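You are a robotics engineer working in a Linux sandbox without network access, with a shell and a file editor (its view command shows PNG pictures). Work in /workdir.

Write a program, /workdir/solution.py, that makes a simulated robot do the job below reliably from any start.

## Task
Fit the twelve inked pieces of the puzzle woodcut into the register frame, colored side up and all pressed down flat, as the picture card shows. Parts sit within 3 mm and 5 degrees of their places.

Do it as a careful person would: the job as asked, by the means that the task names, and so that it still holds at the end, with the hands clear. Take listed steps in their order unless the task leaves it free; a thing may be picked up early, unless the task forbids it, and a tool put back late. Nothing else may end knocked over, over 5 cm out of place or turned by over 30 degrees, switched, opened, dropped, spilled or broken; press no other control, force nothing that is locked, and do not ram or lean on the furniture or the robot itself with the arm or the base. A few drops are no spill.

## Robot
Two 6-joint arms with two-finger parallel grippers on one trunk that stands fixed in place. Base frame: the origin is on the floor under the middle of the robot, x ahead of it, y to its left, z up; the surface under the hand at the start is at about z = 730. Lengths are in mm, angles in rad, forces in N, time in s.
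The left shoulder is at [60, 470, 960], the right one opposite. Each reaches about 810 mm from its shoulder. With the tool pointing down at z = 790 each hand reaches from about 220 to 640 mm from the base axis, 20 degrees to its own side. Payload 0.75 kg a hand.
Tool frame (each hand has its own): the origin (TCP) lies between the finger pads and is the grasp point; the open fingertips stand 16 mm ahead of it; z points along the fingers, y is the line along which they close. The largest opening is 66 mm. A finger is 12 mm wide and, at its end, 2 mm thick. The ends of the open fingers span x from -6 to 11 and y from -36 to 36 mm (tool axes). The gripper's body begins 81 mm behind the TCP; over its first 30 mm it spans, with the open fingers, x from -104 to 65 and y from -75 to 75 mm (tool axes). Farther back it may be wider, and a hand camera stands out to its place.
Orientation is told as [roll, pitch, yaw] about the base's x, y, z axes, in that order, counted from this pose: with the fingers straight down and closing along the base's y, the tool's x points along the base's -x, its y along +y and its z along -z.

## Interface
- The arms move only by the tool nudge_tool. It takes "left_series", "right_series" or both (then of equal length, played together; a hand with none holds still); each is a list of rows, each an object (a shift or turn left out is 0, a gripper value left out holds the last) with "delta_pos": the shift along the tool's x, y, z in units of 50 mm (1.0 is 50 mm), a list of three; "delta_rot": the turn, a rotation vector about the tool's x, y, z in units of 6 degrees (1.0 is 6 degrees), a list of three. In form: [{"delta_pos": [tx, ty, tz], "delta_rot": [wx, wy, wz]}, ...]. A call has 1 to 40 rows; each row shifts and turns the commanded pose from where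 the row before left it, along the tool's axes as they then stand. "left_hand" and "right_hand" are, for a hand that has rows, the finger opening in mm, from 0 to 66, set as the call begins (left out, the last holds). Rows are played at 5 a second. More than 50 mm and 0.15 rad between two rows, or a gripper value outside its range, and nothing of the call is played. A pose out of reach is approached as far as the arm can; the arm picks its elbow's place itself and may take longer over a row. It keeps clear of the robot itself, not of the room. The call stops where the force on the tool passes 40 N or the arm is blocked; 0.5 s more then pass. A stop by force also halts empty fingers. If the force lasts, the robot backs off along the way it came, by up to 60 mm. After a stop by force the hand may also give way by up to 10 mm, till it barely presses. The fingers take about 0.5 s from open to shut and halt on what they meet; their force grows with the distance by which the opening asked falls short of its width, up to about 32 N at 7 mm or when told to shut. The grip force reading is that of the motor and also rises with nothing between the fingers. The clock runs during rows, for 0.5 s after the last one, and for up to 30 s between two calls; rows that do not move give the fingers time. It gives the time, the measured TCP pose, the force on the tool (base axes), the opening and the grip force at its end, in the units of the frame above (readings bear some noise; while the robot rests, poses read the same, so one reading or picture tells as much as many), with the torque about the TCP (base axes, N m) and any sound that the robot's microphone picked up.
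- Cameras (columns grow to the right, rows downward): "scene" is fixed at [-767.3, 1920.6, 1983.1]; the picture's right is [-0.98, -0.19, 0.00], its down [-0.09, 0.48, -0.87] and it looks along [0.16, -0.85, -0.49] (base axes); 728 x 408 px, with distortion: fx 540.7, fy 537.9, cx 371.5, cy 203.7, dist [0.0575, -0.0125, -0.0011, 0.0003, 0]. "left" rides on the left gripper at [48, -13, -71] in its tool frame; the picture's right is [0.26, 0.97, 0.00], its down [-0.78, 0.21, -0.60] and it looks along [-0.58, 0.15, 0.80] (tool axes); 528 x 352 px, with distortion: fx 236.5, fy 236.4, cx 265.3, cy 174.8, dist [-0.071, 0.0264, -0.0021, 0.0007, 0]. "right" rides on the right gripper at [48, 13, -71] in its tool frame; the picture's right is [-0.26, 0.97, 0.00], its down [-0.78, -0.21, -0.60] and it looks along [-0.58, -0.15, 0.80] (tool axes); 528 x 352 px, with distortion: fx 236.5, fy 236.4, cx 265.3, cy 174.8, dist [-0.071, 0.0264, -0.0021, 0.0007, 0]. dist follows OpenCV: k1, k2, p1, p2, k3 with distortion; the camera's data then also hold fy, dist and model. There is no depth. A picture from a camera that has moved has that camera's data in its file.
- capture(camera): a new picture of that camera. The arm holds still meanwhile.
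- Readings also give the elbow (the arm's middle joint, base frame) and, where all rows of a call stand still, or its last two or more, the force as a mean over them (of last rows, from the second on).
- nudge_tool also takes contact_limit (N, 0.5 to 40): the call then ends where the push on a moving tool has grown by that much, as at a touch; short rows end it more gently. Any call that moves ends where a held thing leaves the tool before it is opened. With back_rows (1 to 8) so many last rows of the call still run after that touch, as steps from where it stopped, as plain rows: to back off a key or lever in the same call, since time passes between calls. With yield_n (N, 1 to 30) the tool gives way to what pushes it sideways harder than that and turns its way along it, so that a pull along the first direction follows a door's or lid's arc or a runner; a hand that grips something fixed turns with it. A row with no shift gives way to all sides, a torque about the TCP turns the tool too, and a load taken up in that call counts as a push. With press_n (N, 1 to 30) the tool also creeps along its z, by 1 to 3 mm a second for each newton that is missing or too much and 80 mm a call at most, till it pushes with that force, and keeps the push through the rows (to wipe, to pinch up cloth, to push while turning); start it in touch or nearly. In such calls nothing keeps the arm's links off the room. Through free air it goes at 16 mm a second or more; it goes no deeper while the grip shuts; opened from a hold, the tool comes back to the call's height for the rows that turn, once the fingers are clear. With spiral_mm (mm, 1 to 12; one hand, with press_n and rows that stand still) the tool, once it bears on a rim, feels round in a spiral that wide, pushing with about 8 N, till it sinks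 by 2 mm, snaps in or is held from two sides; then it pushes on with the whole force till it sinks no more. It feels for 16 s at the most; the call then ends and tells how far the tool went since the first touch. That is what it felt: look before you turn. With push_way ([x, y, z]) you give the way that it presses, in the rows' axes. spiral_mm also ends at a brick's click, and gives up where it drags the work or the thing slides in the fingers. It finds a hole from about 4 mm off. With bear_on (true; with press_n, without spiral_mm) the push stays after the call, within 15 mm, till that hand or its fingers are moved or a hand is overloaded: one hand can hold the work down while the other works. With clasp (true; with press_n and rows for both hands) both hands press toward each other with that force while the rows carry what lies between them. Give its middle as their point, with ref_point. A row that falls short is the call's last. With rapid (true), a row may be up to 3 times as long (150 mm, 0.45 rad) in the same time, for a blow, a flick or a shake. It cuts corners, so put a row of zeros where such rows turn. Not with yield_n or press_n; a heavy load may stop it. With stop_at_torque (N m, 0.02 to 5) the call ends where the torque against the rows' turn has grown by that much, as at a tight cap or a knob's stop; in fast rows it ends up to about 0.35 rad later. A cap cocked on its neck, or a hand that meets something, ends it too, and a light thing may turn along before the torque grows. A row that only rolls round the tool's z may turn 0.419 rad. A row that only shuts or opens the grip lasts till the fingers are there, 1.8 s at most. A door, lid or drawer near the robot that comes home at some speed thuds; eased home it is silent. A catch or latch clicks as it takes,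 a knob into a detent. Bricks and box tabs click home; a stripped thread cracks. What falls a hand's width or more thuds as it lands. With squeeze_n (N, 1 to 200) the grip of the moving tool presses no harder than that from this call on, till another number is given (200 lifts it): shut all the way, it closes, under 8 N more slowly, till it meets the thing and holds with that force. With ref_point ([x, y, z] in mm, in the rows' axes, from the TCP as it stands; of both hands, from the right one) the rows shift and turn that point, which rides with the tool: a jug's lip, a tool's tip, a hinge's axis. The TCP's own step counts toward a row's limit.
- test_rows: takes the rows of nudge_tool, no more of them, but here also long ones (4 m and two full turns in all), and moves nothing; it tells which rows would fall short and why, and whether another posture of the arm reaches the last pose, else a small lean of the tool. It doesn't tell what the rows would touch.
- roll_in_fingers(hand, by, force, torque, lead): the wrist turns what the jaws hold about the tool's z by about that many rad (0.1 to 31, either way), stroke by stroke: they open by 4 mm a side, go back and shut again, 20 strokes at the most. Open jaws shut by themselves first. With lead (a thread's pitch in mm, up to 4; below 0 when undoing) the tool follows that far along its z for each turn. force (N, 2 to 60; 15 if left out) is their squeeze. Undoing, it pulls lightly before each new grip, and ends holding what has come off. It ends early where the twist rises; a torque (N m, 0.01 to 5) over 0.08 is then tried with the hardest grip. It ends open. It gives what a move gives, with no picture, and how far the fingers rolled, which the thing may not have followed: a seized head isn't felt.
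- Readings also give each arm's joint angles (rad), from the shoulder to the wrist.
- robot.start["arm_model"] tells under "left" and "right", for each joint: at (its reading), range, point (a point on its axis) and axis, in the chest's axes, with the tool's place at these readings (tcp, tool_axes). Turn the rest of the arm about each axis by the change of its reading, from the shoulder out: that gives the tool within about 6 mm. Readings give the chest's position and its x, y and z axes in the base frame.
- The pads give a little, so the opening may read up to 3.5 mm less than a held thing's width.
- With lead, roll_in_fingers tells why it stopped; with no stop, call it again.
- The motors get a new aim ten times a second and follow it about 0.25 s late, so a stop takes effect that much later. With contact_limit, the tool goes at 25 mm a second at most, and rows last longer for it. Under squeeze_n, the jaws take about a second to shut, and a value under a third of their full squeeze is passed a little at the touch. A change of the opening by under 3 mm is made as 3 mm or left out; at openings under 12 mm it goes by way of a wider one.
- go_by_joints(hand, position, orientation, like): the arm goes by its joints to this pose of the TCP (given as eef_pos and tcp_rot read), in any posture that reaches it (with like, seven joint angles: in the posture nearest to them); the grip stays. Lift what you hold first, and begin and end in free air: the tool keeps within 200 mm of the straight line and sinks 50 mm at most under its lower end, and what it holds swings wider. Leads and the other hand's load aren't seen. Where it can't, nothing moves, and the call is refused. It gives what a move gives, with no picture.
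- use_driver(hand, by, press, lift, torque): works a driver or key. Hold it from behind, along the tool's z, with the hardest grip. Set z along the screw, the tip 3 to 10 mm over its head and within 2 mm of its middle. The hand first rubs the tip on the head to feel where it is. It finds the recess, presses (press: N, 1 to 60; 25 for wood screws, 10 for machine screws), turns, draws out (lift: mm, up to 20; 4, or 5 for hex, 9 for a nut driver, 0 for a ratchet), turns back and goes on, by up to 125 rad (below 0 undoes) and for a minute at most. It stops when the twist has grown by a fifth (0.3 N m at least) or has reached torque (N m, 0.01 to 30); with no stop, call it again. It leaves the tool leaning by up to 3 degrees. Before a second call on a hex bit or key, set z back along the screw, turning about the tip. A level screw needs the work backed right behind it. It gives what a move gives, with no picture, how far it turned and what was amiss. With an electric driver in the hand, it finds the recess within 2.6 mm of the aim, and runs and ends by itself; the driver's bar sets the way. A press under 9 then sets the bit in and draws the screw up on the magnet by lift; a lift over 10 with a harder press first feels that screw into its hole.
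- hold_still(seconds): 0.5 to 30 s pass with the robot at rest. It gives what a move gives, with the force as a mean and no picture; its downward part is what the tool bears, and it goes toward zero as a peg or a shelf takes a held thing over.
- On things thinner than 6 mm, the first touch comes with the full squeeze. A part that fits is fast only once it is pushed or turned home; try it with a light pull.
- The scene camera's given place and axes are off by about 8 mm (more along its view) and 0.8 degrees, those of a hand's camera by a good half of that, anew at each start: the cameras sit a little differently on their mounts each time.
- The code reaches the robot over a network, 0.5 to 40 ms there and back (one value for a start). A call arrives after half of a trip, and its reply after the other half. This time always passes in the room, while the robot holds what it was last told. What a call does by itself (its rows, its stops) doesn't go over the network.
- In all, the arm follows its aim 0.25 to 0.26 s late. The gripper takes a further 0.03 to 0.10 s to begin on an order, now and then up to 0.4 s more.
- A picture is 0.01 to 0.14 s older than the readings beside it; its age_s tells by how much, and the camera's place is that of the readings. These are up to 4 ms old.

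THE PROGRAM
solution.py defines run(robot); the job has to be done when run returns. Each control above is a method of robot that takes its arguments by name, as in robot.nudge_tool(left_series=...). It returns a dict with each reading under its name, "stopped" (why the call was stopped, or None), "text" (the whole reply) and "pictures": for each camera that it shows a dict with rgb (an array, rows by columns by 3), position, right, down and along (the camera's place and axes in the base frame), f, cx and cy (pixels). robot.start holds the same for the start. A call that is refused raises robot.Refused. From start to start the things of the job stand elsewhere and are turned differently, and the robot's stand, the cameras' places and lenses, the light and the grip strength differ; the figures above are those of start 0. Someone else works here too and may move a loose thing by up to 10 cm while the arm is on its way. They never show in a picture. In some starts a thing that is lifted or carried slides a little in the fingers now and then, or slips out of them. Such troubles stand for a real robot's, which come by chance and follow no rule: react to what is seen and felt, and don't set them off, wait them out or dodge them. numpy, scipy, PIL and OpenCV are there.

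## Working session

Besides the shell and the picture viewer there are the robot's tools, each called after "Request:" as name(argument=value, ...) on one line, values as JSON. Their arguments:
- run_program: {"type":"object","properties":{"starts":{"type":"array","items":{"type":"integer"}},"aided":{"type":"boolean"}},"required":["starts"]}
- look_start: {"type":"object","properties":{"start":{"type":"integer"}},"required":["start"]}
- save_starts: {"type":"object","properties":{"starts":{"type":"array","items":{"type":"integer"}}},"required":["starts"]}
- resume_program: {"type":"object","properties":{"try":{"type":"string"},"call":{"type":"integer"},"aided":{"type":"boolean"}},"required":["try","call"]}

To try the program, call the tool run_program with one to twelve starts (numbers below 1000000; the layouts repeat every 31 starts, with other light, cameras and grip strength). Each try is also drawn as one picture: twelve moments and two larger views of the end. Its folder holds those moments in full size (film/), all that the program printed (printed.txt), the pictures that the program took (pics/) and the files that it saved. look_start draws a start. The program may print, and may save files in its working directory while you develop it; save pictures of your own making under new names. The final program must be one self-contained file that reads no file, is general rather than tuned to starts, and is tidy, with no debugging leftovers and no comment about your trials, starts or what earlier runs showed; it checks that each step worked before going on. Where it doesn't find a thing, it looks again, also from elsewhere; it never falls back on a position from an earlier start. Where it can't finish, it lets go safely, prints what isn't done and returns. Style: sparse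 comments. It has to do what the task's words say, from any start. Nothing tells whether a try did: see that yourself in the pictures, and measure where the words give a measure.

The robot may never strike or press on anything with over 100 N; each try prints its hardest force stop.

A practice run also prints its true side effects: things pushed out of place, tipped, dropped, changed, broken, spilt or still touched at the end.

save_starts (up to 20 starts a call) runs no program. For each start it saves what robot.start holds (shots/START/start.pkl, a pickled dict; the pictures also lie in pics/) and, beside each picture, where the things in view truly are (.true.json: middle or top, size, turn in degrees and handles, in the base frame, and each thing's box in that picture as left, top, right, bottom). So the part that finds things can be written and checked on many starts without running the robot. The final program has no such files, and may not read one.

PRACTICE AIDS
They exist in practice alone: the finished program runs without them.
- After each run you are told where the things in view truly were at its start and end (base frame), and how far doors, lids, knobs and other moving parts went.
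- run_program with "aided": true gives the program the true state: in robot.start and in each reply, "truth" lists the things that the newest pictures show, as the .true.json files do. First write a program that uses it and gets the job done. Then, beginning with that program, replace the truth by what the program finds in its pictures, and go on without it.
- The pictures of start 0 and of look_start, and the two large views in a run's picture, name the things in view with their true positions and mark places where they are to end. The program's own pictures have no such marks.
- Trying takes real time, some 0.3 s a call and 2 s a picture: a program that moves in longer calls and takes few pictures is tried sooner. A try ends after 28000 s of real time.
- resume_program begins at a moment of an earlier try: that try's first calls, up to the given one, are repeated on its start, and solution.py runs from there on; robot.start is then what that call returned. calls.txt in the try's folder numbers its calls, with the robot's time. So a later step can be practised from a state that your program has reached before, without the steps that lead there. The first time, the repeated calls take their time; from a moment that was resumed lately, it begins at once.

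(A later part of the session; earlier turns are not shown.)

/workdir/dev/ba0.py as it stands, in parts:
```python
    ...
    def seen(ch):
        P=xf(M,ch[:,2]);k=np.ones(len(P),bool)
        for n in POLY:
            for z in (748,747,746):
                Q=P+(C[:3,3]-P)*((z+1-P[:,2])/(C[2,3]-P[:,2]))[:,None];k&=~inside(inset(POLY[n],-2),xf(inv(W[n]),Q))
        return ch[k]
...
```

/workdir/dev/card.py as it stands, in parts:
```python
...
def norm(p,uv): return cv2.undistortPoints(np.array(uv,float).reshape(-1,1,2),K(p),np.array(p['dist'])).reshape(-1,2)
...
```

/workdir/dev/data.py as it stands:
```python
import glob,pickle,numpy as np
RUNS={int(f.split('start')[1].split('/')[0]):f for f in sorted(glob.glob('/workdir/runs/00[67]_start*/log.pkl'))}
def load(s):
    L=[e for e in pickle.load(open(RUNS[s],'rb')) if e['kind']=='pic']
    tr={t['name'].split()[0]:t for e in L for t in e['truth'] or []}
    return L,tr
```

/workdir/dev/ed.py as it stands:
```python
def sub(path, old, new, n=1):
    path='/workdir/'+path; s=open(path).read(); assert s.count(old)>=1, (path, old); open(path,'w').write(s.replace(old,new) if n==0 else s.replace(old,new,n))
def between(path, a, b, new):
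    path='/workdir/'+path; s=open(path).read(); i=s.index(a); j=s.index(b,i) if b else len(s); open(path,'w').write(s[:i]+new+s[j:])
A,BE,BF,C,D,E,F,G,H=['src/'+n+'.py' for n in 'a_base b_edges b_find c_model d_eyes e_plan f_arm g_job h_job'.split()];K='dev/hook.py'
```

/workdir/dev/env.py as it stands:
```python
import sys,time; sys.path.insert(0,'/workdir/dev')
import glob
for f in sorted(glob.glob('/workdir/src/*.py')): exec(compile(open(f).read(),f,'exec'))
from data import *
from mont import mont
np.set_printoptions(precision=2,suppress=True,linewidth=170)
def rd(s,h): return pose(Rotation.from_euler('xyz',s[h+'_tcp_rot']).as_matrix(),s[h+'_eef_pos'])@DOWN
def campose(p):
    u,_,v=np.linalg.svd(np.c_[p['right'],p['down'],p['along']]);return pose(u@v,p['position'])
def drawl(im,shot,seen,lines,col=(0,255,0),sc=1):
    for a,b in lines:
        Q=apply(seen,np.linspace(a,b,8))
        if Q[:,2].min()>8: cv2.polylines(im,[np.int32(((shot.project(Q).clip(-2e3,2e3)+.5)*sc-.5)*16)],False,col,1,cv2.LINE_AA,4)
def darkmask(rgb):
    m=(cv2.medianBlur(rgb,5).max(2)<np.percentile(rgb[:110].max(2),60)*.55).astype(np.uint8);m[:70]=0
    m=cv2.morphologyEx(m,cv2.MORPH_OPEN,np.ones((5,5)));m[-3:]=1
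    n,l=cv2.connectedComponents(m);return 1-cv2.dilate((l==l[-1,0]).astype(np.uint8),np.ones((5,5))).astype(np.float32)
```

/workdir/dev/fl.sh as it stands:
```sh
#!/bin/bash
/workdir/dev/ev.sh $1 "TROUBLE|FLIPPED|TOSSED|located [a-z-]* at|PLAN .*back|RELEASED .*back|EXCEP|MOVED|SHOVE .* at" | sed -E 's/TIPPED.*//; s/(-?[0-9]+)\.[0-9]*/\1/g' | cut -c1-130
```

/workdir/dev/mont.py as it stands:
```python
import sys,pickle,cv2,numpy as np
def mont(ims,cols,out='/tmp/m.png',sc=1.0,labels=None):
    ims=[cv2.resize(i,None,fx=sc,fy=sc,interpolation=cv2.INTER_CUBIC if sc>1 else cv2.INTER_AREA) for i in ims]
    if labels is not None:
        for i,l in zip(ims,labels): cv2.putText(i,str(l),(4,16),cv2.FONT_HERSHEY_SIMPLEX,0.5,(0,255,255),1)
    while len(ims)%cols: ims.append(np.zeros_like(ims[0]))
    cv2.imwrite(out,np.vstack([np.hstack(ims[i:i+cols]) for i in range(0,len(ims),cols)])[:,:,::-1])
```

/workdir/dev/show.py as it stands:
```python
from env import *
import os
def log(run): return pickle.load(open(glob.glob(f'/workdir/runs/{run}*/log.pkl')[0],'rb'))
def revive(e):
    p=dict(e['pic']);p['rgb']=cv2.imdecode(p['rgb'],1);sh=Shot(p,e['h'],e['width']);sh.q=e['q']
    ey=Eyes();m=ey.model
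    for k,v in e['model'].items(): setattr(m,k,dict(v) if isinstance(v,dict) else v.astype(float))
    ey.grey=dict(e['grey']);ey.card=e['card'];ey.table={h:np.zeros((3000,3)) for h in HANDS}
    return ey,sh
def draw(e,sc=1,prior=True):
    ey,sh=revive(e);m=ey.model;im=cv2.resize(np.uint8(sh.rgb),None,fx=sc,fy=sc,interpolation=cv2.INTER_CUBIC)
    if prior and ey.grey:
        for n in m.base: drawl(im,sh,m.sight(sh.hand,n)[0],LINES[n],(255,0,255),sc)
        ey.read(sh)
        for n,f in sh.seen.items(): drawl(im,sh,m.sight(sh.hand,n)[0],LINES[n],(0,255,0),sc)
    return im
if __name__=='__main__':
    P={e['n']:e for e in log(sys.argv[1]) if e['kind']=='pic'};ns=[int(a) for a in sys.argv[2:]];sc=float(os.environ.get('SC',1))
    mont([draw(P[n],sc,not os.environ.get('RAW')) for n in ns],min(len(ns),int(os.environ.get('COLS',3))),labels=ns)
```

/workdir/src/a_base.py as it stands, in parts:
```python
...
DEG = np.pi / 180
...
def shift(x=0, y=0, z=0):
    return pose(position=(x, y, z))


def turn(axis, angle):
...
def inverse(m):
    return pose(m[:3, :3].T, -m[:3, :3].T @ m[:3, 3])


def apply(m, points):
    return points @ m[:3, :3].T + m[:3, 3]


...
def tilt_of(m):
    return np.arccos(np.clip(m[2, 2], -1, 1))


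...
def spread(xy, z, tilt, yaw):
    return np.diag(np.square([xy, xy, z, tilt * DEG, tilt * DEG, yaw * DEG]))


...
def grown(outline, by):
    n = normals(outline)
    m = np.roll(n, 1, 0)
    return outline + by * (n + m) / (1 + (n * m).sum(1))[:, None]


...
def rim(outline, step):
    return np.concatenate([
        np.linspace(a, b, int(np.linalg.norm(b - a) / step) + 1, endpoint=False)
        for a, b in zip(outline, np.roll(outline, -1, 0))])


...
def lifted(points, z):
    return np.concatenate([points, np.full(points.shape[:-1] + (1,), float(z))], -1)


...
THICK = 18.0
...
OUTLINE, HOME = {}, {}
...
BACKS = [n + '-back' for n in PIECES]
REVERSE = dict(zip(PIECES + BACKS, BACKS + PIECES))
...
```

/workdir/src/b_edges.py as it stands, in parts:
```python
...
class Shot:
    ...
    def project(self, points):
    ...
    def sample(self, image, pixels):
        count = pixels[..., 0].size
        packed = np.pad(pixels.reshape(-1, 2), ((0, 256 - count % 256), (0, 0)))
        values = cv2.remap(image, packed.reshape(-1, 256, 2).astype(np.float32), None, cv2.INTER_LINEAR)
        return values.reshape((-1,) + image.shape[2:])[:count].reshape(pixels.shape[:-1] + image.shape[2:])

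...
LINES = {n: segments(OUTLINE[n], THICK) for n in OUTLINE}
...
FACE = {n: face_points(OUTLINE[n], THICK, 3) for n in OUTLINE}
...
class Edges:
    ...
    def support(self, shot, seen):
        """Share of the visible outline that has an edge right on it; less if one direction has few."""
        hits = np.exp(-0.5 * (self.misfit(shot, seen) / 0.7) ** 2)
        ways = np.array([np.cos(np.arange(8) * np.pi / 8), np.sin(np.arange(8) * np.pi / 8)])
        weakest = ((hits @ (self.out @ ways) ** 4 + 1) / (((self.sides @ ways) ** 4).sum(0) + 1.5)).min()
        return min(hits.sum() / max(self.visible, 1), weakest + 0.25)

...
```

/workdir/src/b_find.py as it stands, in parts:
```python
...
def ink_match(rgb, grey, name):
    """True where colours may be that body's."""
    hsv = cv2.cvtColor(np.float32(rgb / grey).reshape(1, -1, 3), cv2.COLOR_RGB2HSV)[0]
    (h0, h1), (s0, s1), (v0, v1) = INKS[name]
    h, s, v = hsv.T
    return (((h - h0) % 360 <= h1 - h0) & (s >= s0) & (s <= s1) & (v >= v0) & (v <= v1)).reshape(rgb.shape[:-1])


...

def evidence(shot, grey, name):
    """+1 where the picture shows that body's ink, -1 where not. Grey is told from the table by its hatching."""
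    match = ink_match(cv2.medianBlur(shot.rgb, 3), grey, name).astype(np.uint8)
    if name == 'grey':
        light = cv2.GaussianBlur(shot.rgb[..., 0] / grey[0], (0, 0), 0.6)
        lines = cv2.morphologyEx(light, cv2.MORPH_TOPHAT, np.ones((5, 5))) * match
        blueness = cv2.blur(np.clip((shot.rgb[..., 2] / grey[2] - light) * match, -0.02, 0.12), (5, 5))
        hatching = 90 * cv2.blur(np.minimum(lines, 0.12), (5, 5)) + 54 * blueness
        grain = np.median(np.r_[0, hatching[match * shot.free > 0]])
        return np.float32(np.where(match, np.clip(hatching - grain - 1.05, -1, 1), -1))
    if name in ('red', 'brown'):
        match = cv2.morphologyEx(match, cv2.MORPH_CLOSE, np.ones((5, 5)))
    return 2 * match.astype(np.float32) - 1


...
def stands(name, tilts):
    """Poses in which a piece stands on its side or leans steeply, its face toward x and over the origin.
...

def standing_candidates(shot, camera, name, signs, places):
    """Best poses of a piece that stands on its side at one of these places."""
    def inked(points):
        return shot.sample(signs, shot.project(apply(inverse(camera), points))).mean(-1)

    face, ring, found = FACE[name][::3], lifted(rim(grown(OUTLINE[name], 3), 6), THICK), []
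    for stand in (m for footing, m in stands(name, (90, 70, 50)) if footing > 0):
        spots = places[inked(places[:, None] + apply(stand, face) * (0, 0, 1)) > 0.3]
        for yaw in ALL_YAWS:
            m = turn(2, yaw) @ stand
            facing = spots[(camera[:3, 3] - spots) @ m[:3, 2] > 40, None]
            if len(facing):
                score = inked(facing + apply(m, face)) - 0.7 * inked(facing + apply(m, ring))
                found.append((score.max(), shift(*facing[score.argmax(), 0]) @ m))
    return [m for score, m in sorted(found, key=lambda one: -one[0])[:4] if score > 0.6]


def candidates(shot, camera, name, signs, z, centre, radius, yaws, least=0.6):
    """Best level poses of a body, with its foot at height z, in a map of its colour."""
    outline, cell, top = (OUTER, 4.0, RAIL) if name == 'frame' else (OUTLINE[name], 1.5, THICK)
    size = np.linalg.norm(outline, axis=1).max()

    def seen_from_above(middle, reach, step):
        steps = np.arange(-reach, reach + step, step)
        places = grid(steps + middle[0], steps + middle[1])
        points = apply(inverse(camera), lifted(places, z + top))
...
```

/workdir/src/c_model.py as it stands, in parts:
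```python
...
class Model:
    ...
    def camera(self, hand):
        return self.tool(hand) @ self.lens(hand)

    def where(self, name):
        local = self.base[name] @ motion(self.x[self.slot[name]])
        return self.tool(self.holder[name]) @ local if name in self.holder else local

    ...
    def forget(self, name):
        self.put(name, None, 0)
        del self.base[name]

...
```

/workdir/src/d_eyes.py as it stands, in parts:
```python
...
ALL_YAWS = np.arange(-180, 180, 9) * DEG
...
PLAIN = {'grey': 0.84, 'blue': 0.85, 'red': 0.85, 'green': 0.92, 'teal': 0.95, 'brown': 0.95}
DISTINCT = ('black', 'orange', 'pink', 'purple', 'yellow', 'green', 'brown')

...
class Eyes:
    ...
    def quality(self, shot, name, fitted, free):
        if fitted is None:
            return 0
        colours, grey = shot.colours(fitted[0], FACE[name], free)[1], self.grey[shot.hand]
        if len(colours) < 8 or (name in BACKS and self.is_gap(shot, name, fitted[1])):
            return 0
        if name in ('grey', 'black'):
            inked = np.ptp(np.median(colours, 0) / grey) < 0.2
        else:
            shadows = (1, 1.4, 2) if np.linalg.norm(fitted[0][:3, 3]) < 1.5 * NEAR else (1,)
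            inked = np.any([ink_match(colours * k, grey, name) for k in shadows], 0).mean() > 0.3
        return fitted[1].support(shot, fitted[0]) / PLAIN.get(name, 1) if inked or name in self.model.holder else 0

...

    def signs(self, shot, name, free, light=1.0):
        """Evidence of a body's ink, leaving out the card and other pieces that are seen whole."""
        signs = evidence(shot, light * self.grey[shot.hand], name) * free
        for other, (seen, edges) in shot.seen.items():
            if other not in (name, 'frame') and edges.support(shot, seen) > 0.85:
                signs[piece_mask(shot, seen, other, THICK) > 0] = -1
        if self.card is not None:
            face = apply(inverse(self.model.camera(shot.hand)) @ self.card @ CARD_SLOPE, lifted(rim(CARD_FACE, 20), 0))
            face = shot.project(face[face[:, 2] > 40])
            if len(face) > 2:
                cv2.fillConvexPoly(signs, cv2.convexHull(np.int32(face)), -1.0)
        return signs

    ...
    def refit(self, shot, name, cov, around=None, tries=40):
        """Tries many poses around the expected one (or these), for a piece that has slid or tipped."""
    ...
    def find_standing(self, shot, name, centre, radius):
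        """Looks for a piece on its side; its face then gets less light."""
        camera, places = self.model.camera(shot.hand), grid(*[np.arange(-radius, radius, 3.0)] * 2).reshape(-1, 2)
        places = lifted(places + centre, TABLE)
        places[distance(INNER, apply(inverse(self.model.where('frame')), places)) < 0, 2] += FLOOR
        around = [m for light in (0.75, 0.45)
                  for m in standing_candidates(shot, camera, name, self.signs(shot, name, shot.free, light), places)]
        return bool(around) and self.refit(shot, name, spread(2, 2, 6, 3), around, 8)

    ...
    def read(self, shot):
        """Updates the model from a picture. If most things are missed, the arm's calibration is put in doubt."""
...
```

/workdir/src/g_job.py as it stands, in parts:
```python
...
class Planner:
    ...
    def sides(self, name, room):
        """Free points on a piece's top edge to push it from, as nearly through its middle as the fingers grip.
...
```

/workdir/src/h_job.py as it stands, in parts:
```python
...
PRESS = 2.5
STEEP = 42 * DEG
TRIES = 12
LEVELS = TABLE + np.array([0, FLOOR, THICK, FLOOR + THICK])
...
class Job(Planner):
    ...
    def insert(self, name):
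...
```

View /tmp/m.png

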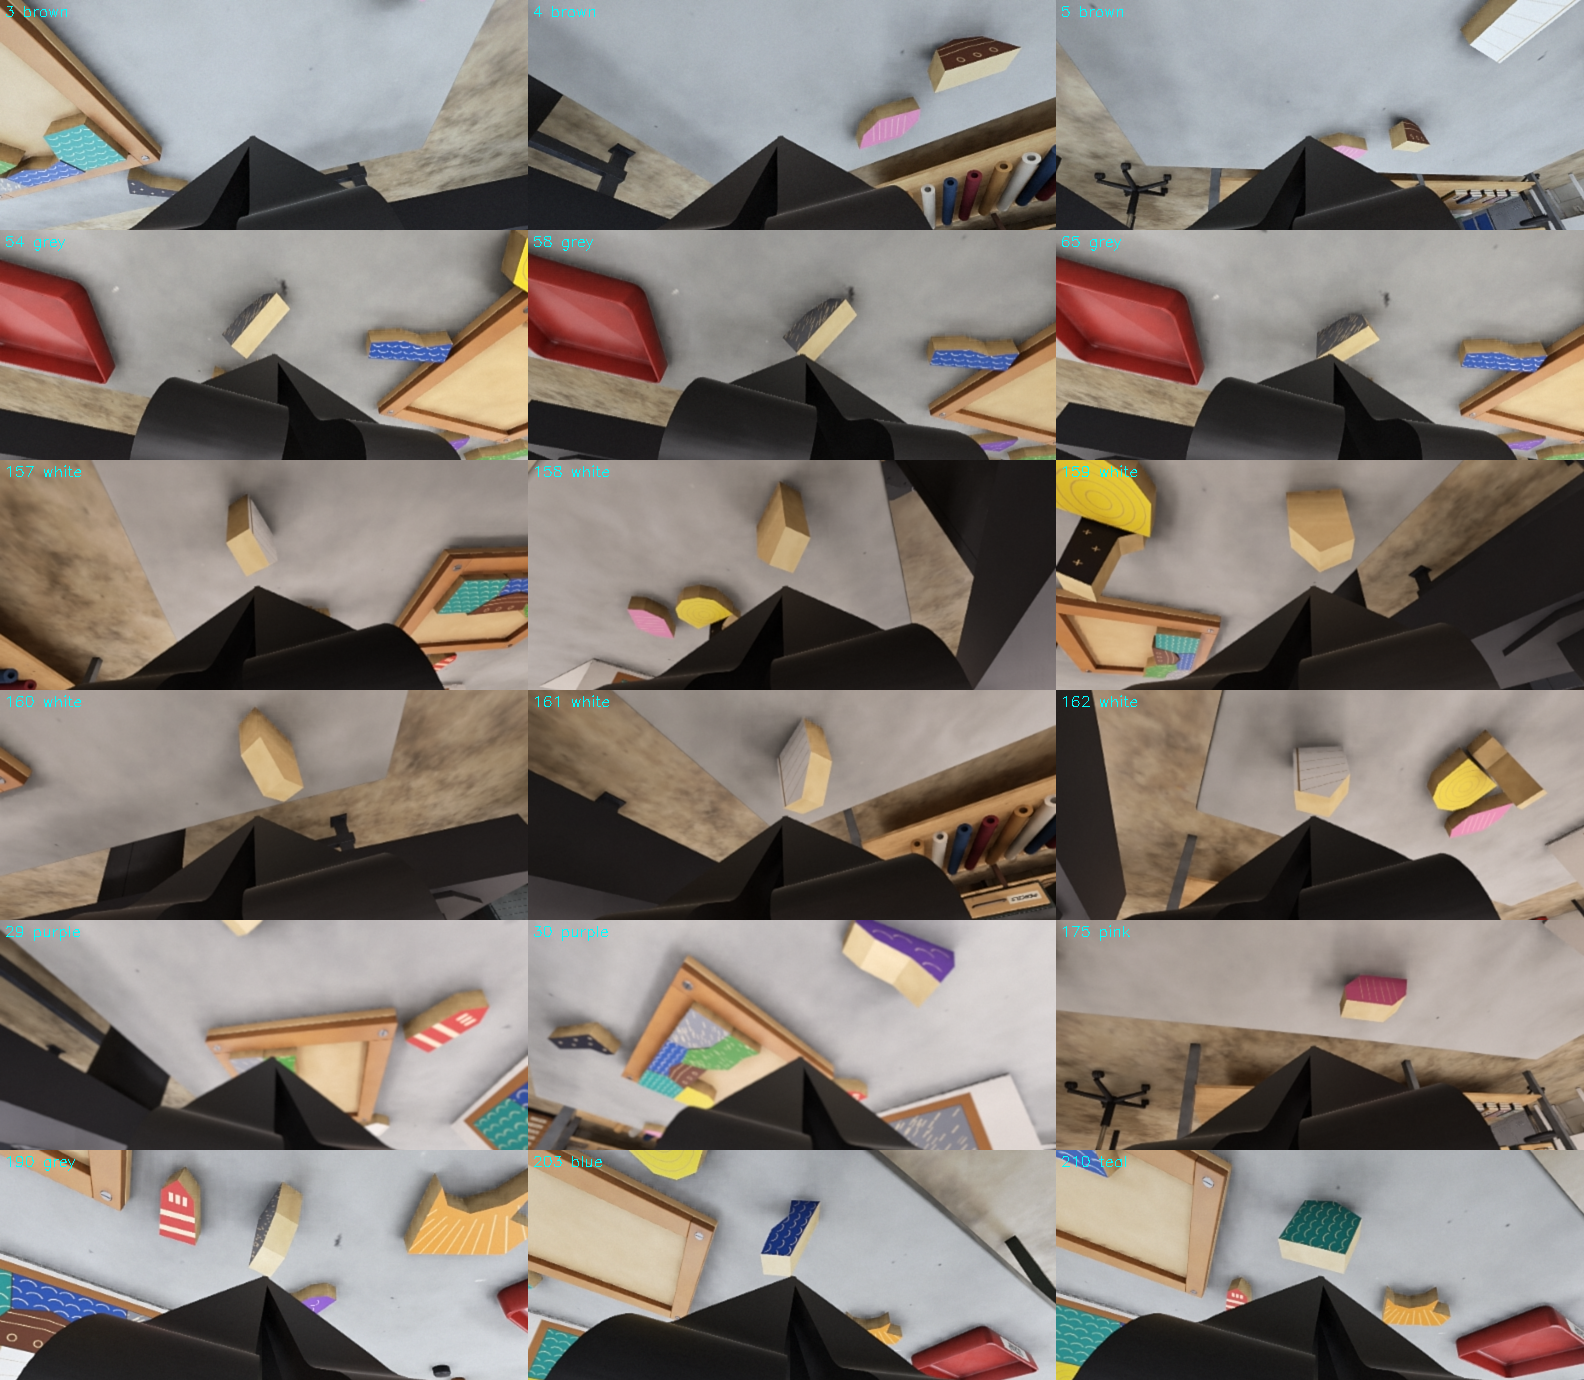

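```bash
cd /workdir && cat > dev/t_fs.py <<'E'
from show import *
S=pickle.load(open(sys.argv[1],'rb'));last=None;tot=Counter();t0=time.time()
lo,hi=int(sys.argv[2]),int(sys.argv[3]);V=os.environ.get('V')
for i,e in list(enumerate(S))[lo:hi]:
    t=e['truth'].get(e['name'])
    if not t or t['centre'][2]<700 or (t['tilt']>100 and i%6>1): continue
    if e['key']!=last: print('\n',i,e['name'],t['tilt'],end=' ')
    last=e['key'];s=''
    for name in (e['name'],REVERSE[e['name']]):
        ey,sh=revive(e);ey.read(sh);m=ey.model
        for n in (name,REVERSE[name]):
            if n in m.base: m.forget(n)
        if ey.find_standing(sh,name,np.array(t['centre'][:2])+(20,-30),120):
            w=m.where(name);d=np.linalg.norm(apply(w,np.array([0,0,9.]))-t['centre']);tl=tilt_of(w)/DEG
            c='T' if d<10 and abs(tl-90)<15 else 'X'
            s+=c+('(%.0f,%.0f,%.2f)'%(d,tl,sh.seen[name][1].support(sh,sh.seen[name][0])) if c=='X' or V else '')
        else: c='.';s+=c
        tot[name in BACKS,c]+=1
    print(s,end=' ',flush=True)
print('\n',dict(tot),round(time.time()-t0))
E
cat > /tmp/e6.py <<'E'
import sys; sys.path.insert(0,'/workdir/dev')
from ed import *
between(BF,"def evidence(shot, grey, name):","    if name == 'grey':",'''def brightened(rgb, gamma):
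    """Colours of a face in the shade as they would be in full light."""
    return rgb if gamma == 1 else 255 * (rgb / 255) ** gamma


def evidence(shot, grey, name, gamma=1):
    """+1 where the picture shows that body's ink, -1 where not. Grey is told from the table by its hatching."""
    match = ink_match(brightened(cv2.medianBlur(shot.rgb, 3), gamma), grey, name).astype(np.uint8)
''')
sub(BF,"    if name == 'grey':\n","    if name == 'grey' and gamma == 1:\n")
between(BF,"def standing_candidates(","def candidates(",'''def standing_candidates(shot, camera, name, signs, wood, places):
    """Best poses of a piece that stands on its side at one of these places, by its face and its wooden sides."""
    def shown(image, points):
        return shot.sample(image, shot.project(apply(inverse(camera), points)))

    face, ring, solid, found = FACE[name][::3], rim(grown(OUTLINE[name], 3), 6), np.maximum(signs, wood), []
    rings = np.stack([lifted(ring, THICK), lifted(ring, 0 if name in BACKS else THICK)], 1)
    for stand in (m for footing, m in stands(name, (90, 70, 50)) if footing > 0):
        spots = places[shown(signs, places[:, None] + apply(stand, face) * (0, 0, 1)).mean(1) > 0.3]
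        for yaw in ALL_YAWS:
            m = turn(2, yaw) @ stand
            facing = spots[(camera[:3, 3] - spots) @ m[:3, 2] > 40, None]
            if len(facing):
                score = (shown(signs, facing + apply(m, face)).mean(1)
                         + 0.5 * (shown(solid, facing + apply(m, face * (1, 1, 0))).mean(1) - 1)
                         - 0.7 * shown(signs, facing[:, None] + apply(m, rings)).min(2).mean(1))
                found.append((score.max(), shift(*facing[score.argmax(), 0]) @ m))
    return sorted((one for one in found if one[0] > 0.6), key=lambda one: -one[0])[:4]


''')
sub(D,"def signs(self, shot, name, free, light=1.0):","def signs(self, shot, name, free, gammas=(1,)):")
sub(D,"signs = evidence(shot, light * self.grey[shot.hand], name) * free","signs = np.max([evidence(shot, self.grey[shot.hand], name, gamma) for gamma in gammas], 0) * free")
between(D,"        around = [m for light in (0.75, 0.45)","        return bool(around) and self.refit(shot, name, spread(2, 2, 6, 3)","""        wood = self.signs(shot, BACKS[0], shot.free, (1,) + SHADES)
        faces = [wood] if name in BACKS else [self.signs(shot, name, shot.free, [gamma]) for gamma in SHADES]
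        around = [m for signs in faces for _, m in standing_candidates(shot, camera, name, signs, wood, places)]
""")
sub(D,"DISTINCT = (","SHADES = (0.65, 0.4)\nSTEEP = 42 * DEG\nDISTINCT = (")
sub(H,"STEEP = 42 * DEG\n","")
sub(D,"""        else:
            shadows = (1, 1.4, 2)""","""        elif tilt_of(self.model.camera(shot.hand) @ fitted[0]) > STEEP:
            inked = np.any([ink_match(brightened(colours, g), grey, name) for g in (1,) + SHADES], 0).mean() > 0.3
        else:
            shadows = (1, 1.4, 2)""")
E
python /tmp/e6.py; cd dev; export OMP_NUM_THREADS=1 OPENBLAS_NUM_THREADS=1; (timeout 560 python t_fs.py /tmp/stand1.pkl 0 121 > /tmp/o1 2>&1 &  timeout 560 python t_fs.py /tmp/stand1.pkl 121 260 > /tmp/o2 2>&1; wait); cat /tmp/o1 /tmp/o2
```

```text
 0 brown 90 .. .T .. .. T. T. .. .T .. T. 
 12 orange 180 .. .. 
 18 yellow 180 .. .. 
 22 yellow 90 .T .T TT 
 25 purple 90 .. .. .. .. .. T. 
 31 black 90 .. .T .. .. .. .. .. .T .. .. 
 47 pink 90 .. T. 
 49 black 90 .T .. 
 51 grey 90 .T .T .. .. 
 55 grey 90 .T .T .. .X(11,39,0.73) .T .T .. .. 
 63 grey 90 .T .. .X(13,27,0.72) 
 66 blue 180 .. .T 
 72 blue 90 T. T. 
 78 teal 180 .. .. 
 80 teal 90 .. T. .. T. 
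 84 green 180 .. .. 
 90 green 90 T. 
 91 orange 180 .. .. 
 97 orange 90 .. .. .. .T .. .. T. .. .. .. .. .. 
 109 yellow 90 .. .. .. .. T. T. .. .. .. .. T. T. 
 {(False, '.'): 75, (True, '.'): 72, (True, 'T'): 17, (False, 'T'): 16, (True, 'X'): 2} 556

 133 black 180 .X(12,68,0.74) X(19,101,0.83). 
 139 black 90 .. T. .. .T .T .T .. T. .. .T .. .T 
 151 white 180 .. .. 
 157 white 90 .. .. .T .. .. .. 
 163 red 180 .X(6,35,0.88) .. 
 169 red 90 .. 
 170 pink 90 .. .T .T .X(13,43,0.76) T. T. 
 180 pink 180 .. .. 
 182 pink 90 T. 
 183 grey 90 .. 
 186 grey 180 .X(18,79,0.73) X(21,56,0.63)X(14,63,0.79) 
 190 grey 90 X(11,87,0.64). 
 191 grey 90 T. T. 
 193 grey 90 .. .. T. .. 
 198 blue 180 .. .. 
 203 blue 90 T. 
 204 teal 180 .. .. 
 210 teal 90 T. 
 211 yellow 180 .. .. 
 217 yellow 90 T. 
 218 white 90 T. .. .T .T 
```

```bash
cd /workdir/dev && export OMP_NUM_THREADS=1 OPENBLAS_NUM_THREADS=1; cat > t_fs2.py <<'E'
from show import *
import env
S=pickle.load(open('/tmp/stand1.pkl','rb'));ims=[]
sc=env.standing_candidates
def spy(shot,camera,name,signs,wood,places):
    t=time.time();o=sc(shot,camera,name,signs,wood,places);print('  ',name,round(time.time()-t,1),[(round(float(s),2),np.round(apply(m,np.array([0,0,9.]))-T).tolist(),round(tilt_of(m)/DEG)) for s,m in o])
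    im=np.uint8(shot.rgb*(0.65+0.35*signs[...,None]));im[...,2][signs>0]=255
    for s,m in o[:1]: drawl(im,shot,inverse(camera)@m,LINES[name])
    ims.append(cv2.resize(im[:160,150:400],None,fx=2,fy=2));return o
env.standing_candidates=spy
for a in sys.argv[1:]:
    e=S[abs(int(a))];t=e['truth'][e['name']];T=np.array(t['centre']);name=e['name'] if a[0]!='-' else REVERSE[e['name']]
    ey,sh=revive(e);ey.read(sh);qs=[];q=ey.quality
    ey.quality=lambda s,n,f,fr:(qs.append((round(float(q(s,n,f,fr)),2),f and round(float(f[1].support(s,f[0])),2))),q(s,n,f,fr))[1]
    print(a,ey.find_standing(sh,name,T[:2]+(20,-30),120),sorted(qs,key=lambda x:-(x[1] or 0))[:4])
mont(ims,3)
E
python t_fs2.py 97 169 65 162 -111
```

```text
   orange 0.6 []
   orange 0.6 []
97 False []
   red 0.1 []
   red 0.2 []
169 False []
   grey 12.7 [(1.15, [-13.0, -143.0, 1.0], 70), (1.13, [-14.0, -156.0, -1.0], 90), (1.12, [-14.0, -141.0, 1.0], 70), (1.09, [-15.0, -151.0, -1.0], 90)]
   grey 3.7 [(1.26, [37.0, -13.0, 1.0], 70), (1.25, [40.0, -6.0, 2.0], 50), (1.24, [40.0, -12.0, 2.0], 50), (1.23, [35.0, 1.0, 5.0], 50)]
65 False [(0.43, 0.36), (0.42, 0.35), (0.38, 0.32), (0.38, 0.32)]
   white 5.6 [(0.96, [34.0, 62.0, -5.0], 50), (0.93, [133.0, -15.0, -11.0], 50), (0.93, [135.0, -14.0, -11.0], 50), (0.91, [42.0, 65.0, -10.0], 70)]
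   white 14.8 [(1.01, [-80.0, -65.0, -10.0], 70), (0.96, [-67.0, -52.0, -11.0], 50), (0.96, [-100.0, -68.0, -10.0], 70), (0.95, [-99.0, -70.0, -10.0], 70)]
162 False [(0.5, 0.5), (0.49, 0.49), (0.49, 0.49), (0.48, 0.48)]
   yellow-back 2.3 [(1.68, [-1.0, -3.0, 0.0], 90), (1.64, [-1.0, 1.0, 2.0], 70), (1.64, [-1.0, 3.0, 0.0], 50), (1.61, [-2.0, 3.0, 0.0], 50)]
-111 False [(0.69, 0.69), (0.67, 0.67), (0.66, 0.66), (0.65, 0.65)]
```

View /tmp/m.png

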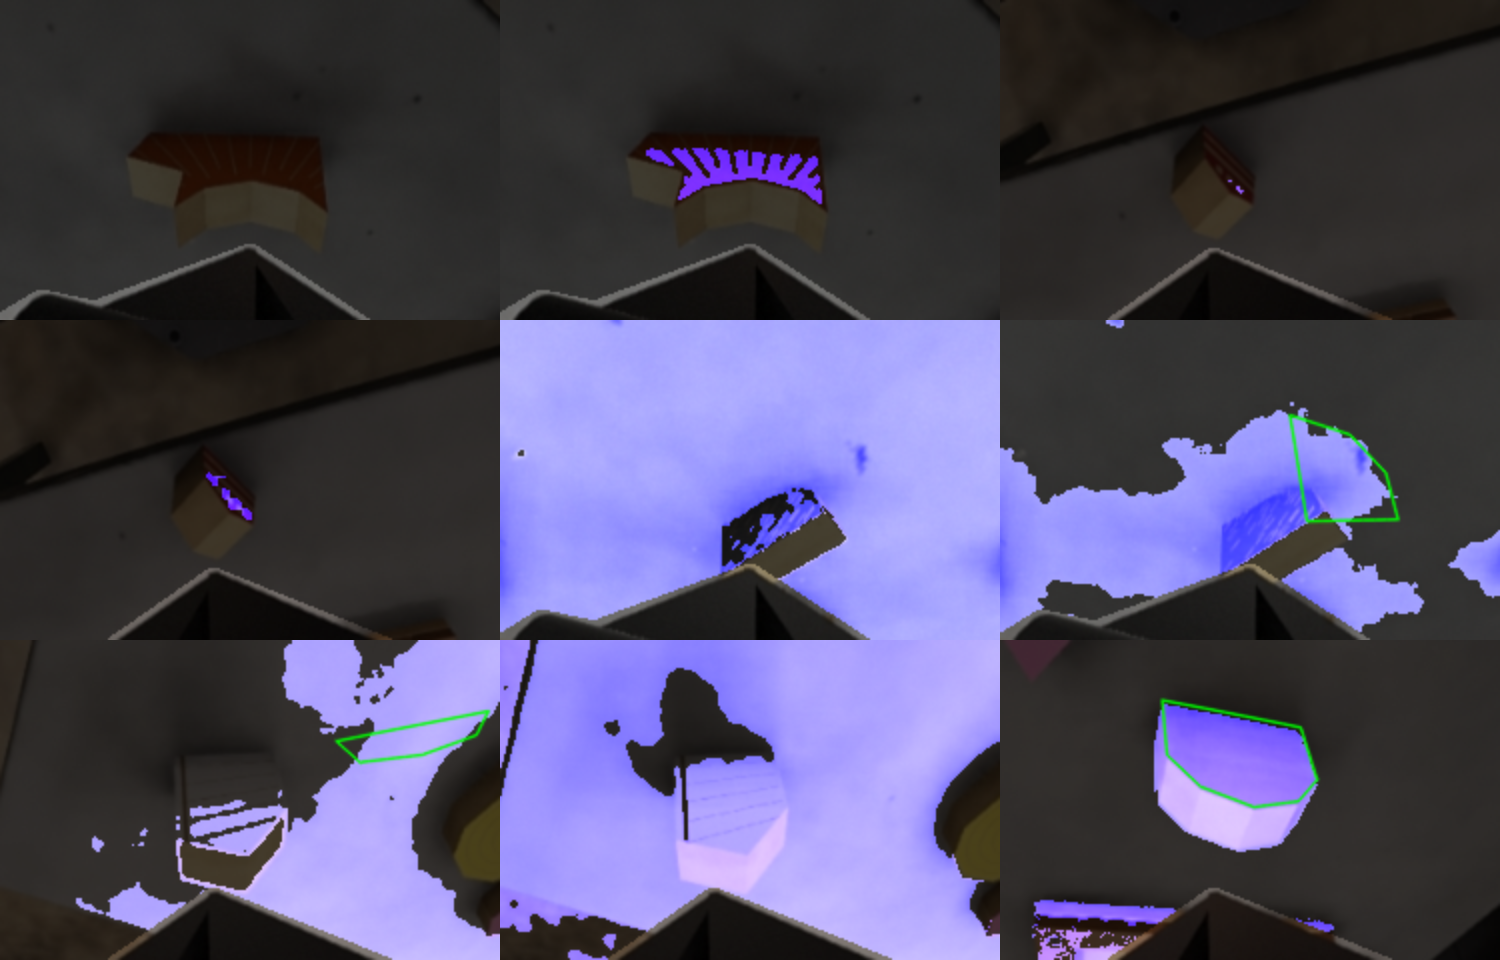

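```bash
cd /workdir; ls; wc -l src/*.py dev/src_v1/*.py; ls dev; cat dev/build.sh; ls /tmp/*.pkl /tmp/*.py 2>/dev/null
```

```text
dev
pics
runs
shots
solution.py
src
start0
   224 src/a_base.py
   157 src/b_edges.py
   199 src/b_find.py
   157 src/c_model.py
   288 src/d_eyes.py
   165 src/e_plan.py
   206 src/f_arm.py
   308 src/g_job.py
   556 src/h_job.py
   217 dev/src_v1/a_base.py
   157 dev/src_v1/b_edges.py
   189 dev/src_v1/b_find.py
   152 dev/src_v1/c_model.py
   278 dev/src_v1/d_eyes.py
   158 dev/src_v1/e_plan.py
   206 dev/src_v1/f_arm.py
   278 dev/src_v1/g_job.py
   529 dev/src_v1/h_job.py
  4424 total
Cs0.pkl
Cs1.pkl
W0.pkl
ba0.py
boot.pkl
boot.py
build.sh
card.png
card.py
card2.py
cardH.pkl
cardU.pkl
col.py
data.py
ed.py
env.py
ev.sh
far.pkl
fin.sh
finger.pkl
finger.py
fit0.py
fl.sh
frames.pkl
fric.py
fric_an.py
fric_an2.py
geo.py
hook.py
hull.py
hull2.py
kfit.py
kin.py
lay1.pkl
lay11.pkl
lay13.pkl
lay15.pkl
lay16.pkl
lay17.pkl
lay18.pkl
lay19.pkl
lay2.pkl
lay3.pkl
lay4.pkl
lay5.pkl
lay6.pkl
lay7.pkl
lay8.pkl
lay9.pkl
m2.py
m3.py
m4.py
mk_far.py
mk_stand.py
mk_surv.py
mont.py
n.sh
plot.py
pred_left.pkl
pred_right.pkl
res.txt
resume.py
show.py
src_v1
survey.py
survey2.py
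t_444.py
t_444b.py
t_all.py
t_card.py
t_cor.py
t_dbg.py
t_edge.py
t_entry.py
t_far.py
t_far2.py
t_far3.py
t_far4.py
t_fing.py
t_fit.py
t_flip.py
t_fp.py
t_fric.py
t_fric2.py
t_fric3.py
t_fs.py
t_fs2.py
t_g6.py
t_give.py
t_gr.py
t_grey.py
t_grey2.py
t_home.py
t_j.py
t_j2.py
t_j3.py
t_jit.py
t_jit2.py
t_jit3.py
t_jit4.py
t_lag.py
t_lag2.py
t_lag3.py
t_lay.py
t_lp.py
t_moves.py
t_noise.py
t_plan.py
t_plan2.py
t_play.py
t_q.py
t_rec.py
t_reg.py
t_seq.py
t_st.py
t_st2.py
t_stand.py
t_surv.py
t_sv.py
t_tau.py
t_way.py
t_where.py
t_x.py
x_back.py
x_body.py
x_drag.py
x_drag2.py
x_flip.py
x_go.py
x_jit.py
x_noise.py
x_res.py
x_stand.py
x_sweep.py
#!/bin/bash
# usage: build.sh [final | extra hook files...]
cd /workdir
if [ "$1" = final ]; then cat src/*.py > solution.py; else cat src/*.py dev/hook.py "$@" > solution.py; fi
python -m py_compile solution.py && wc -l solution.py; rm -rf __pycache__
/tmp/a.py
/tmp/c.py
/tmp/e.py
/tmp/e1.py
/tmp/e2.py
/tmp/e3.py
/tmp/e4.py
/tmp/e5.py
/tmp/e6.py
/tmp/e7.py
/tmp/final_v1.py
/tmp/p1.py
/tmp/q0.pkl
/tmp/q1.pkl
/tmp/res.py
/tmp/sil.pkl
/tmp/stand1.pkl
```

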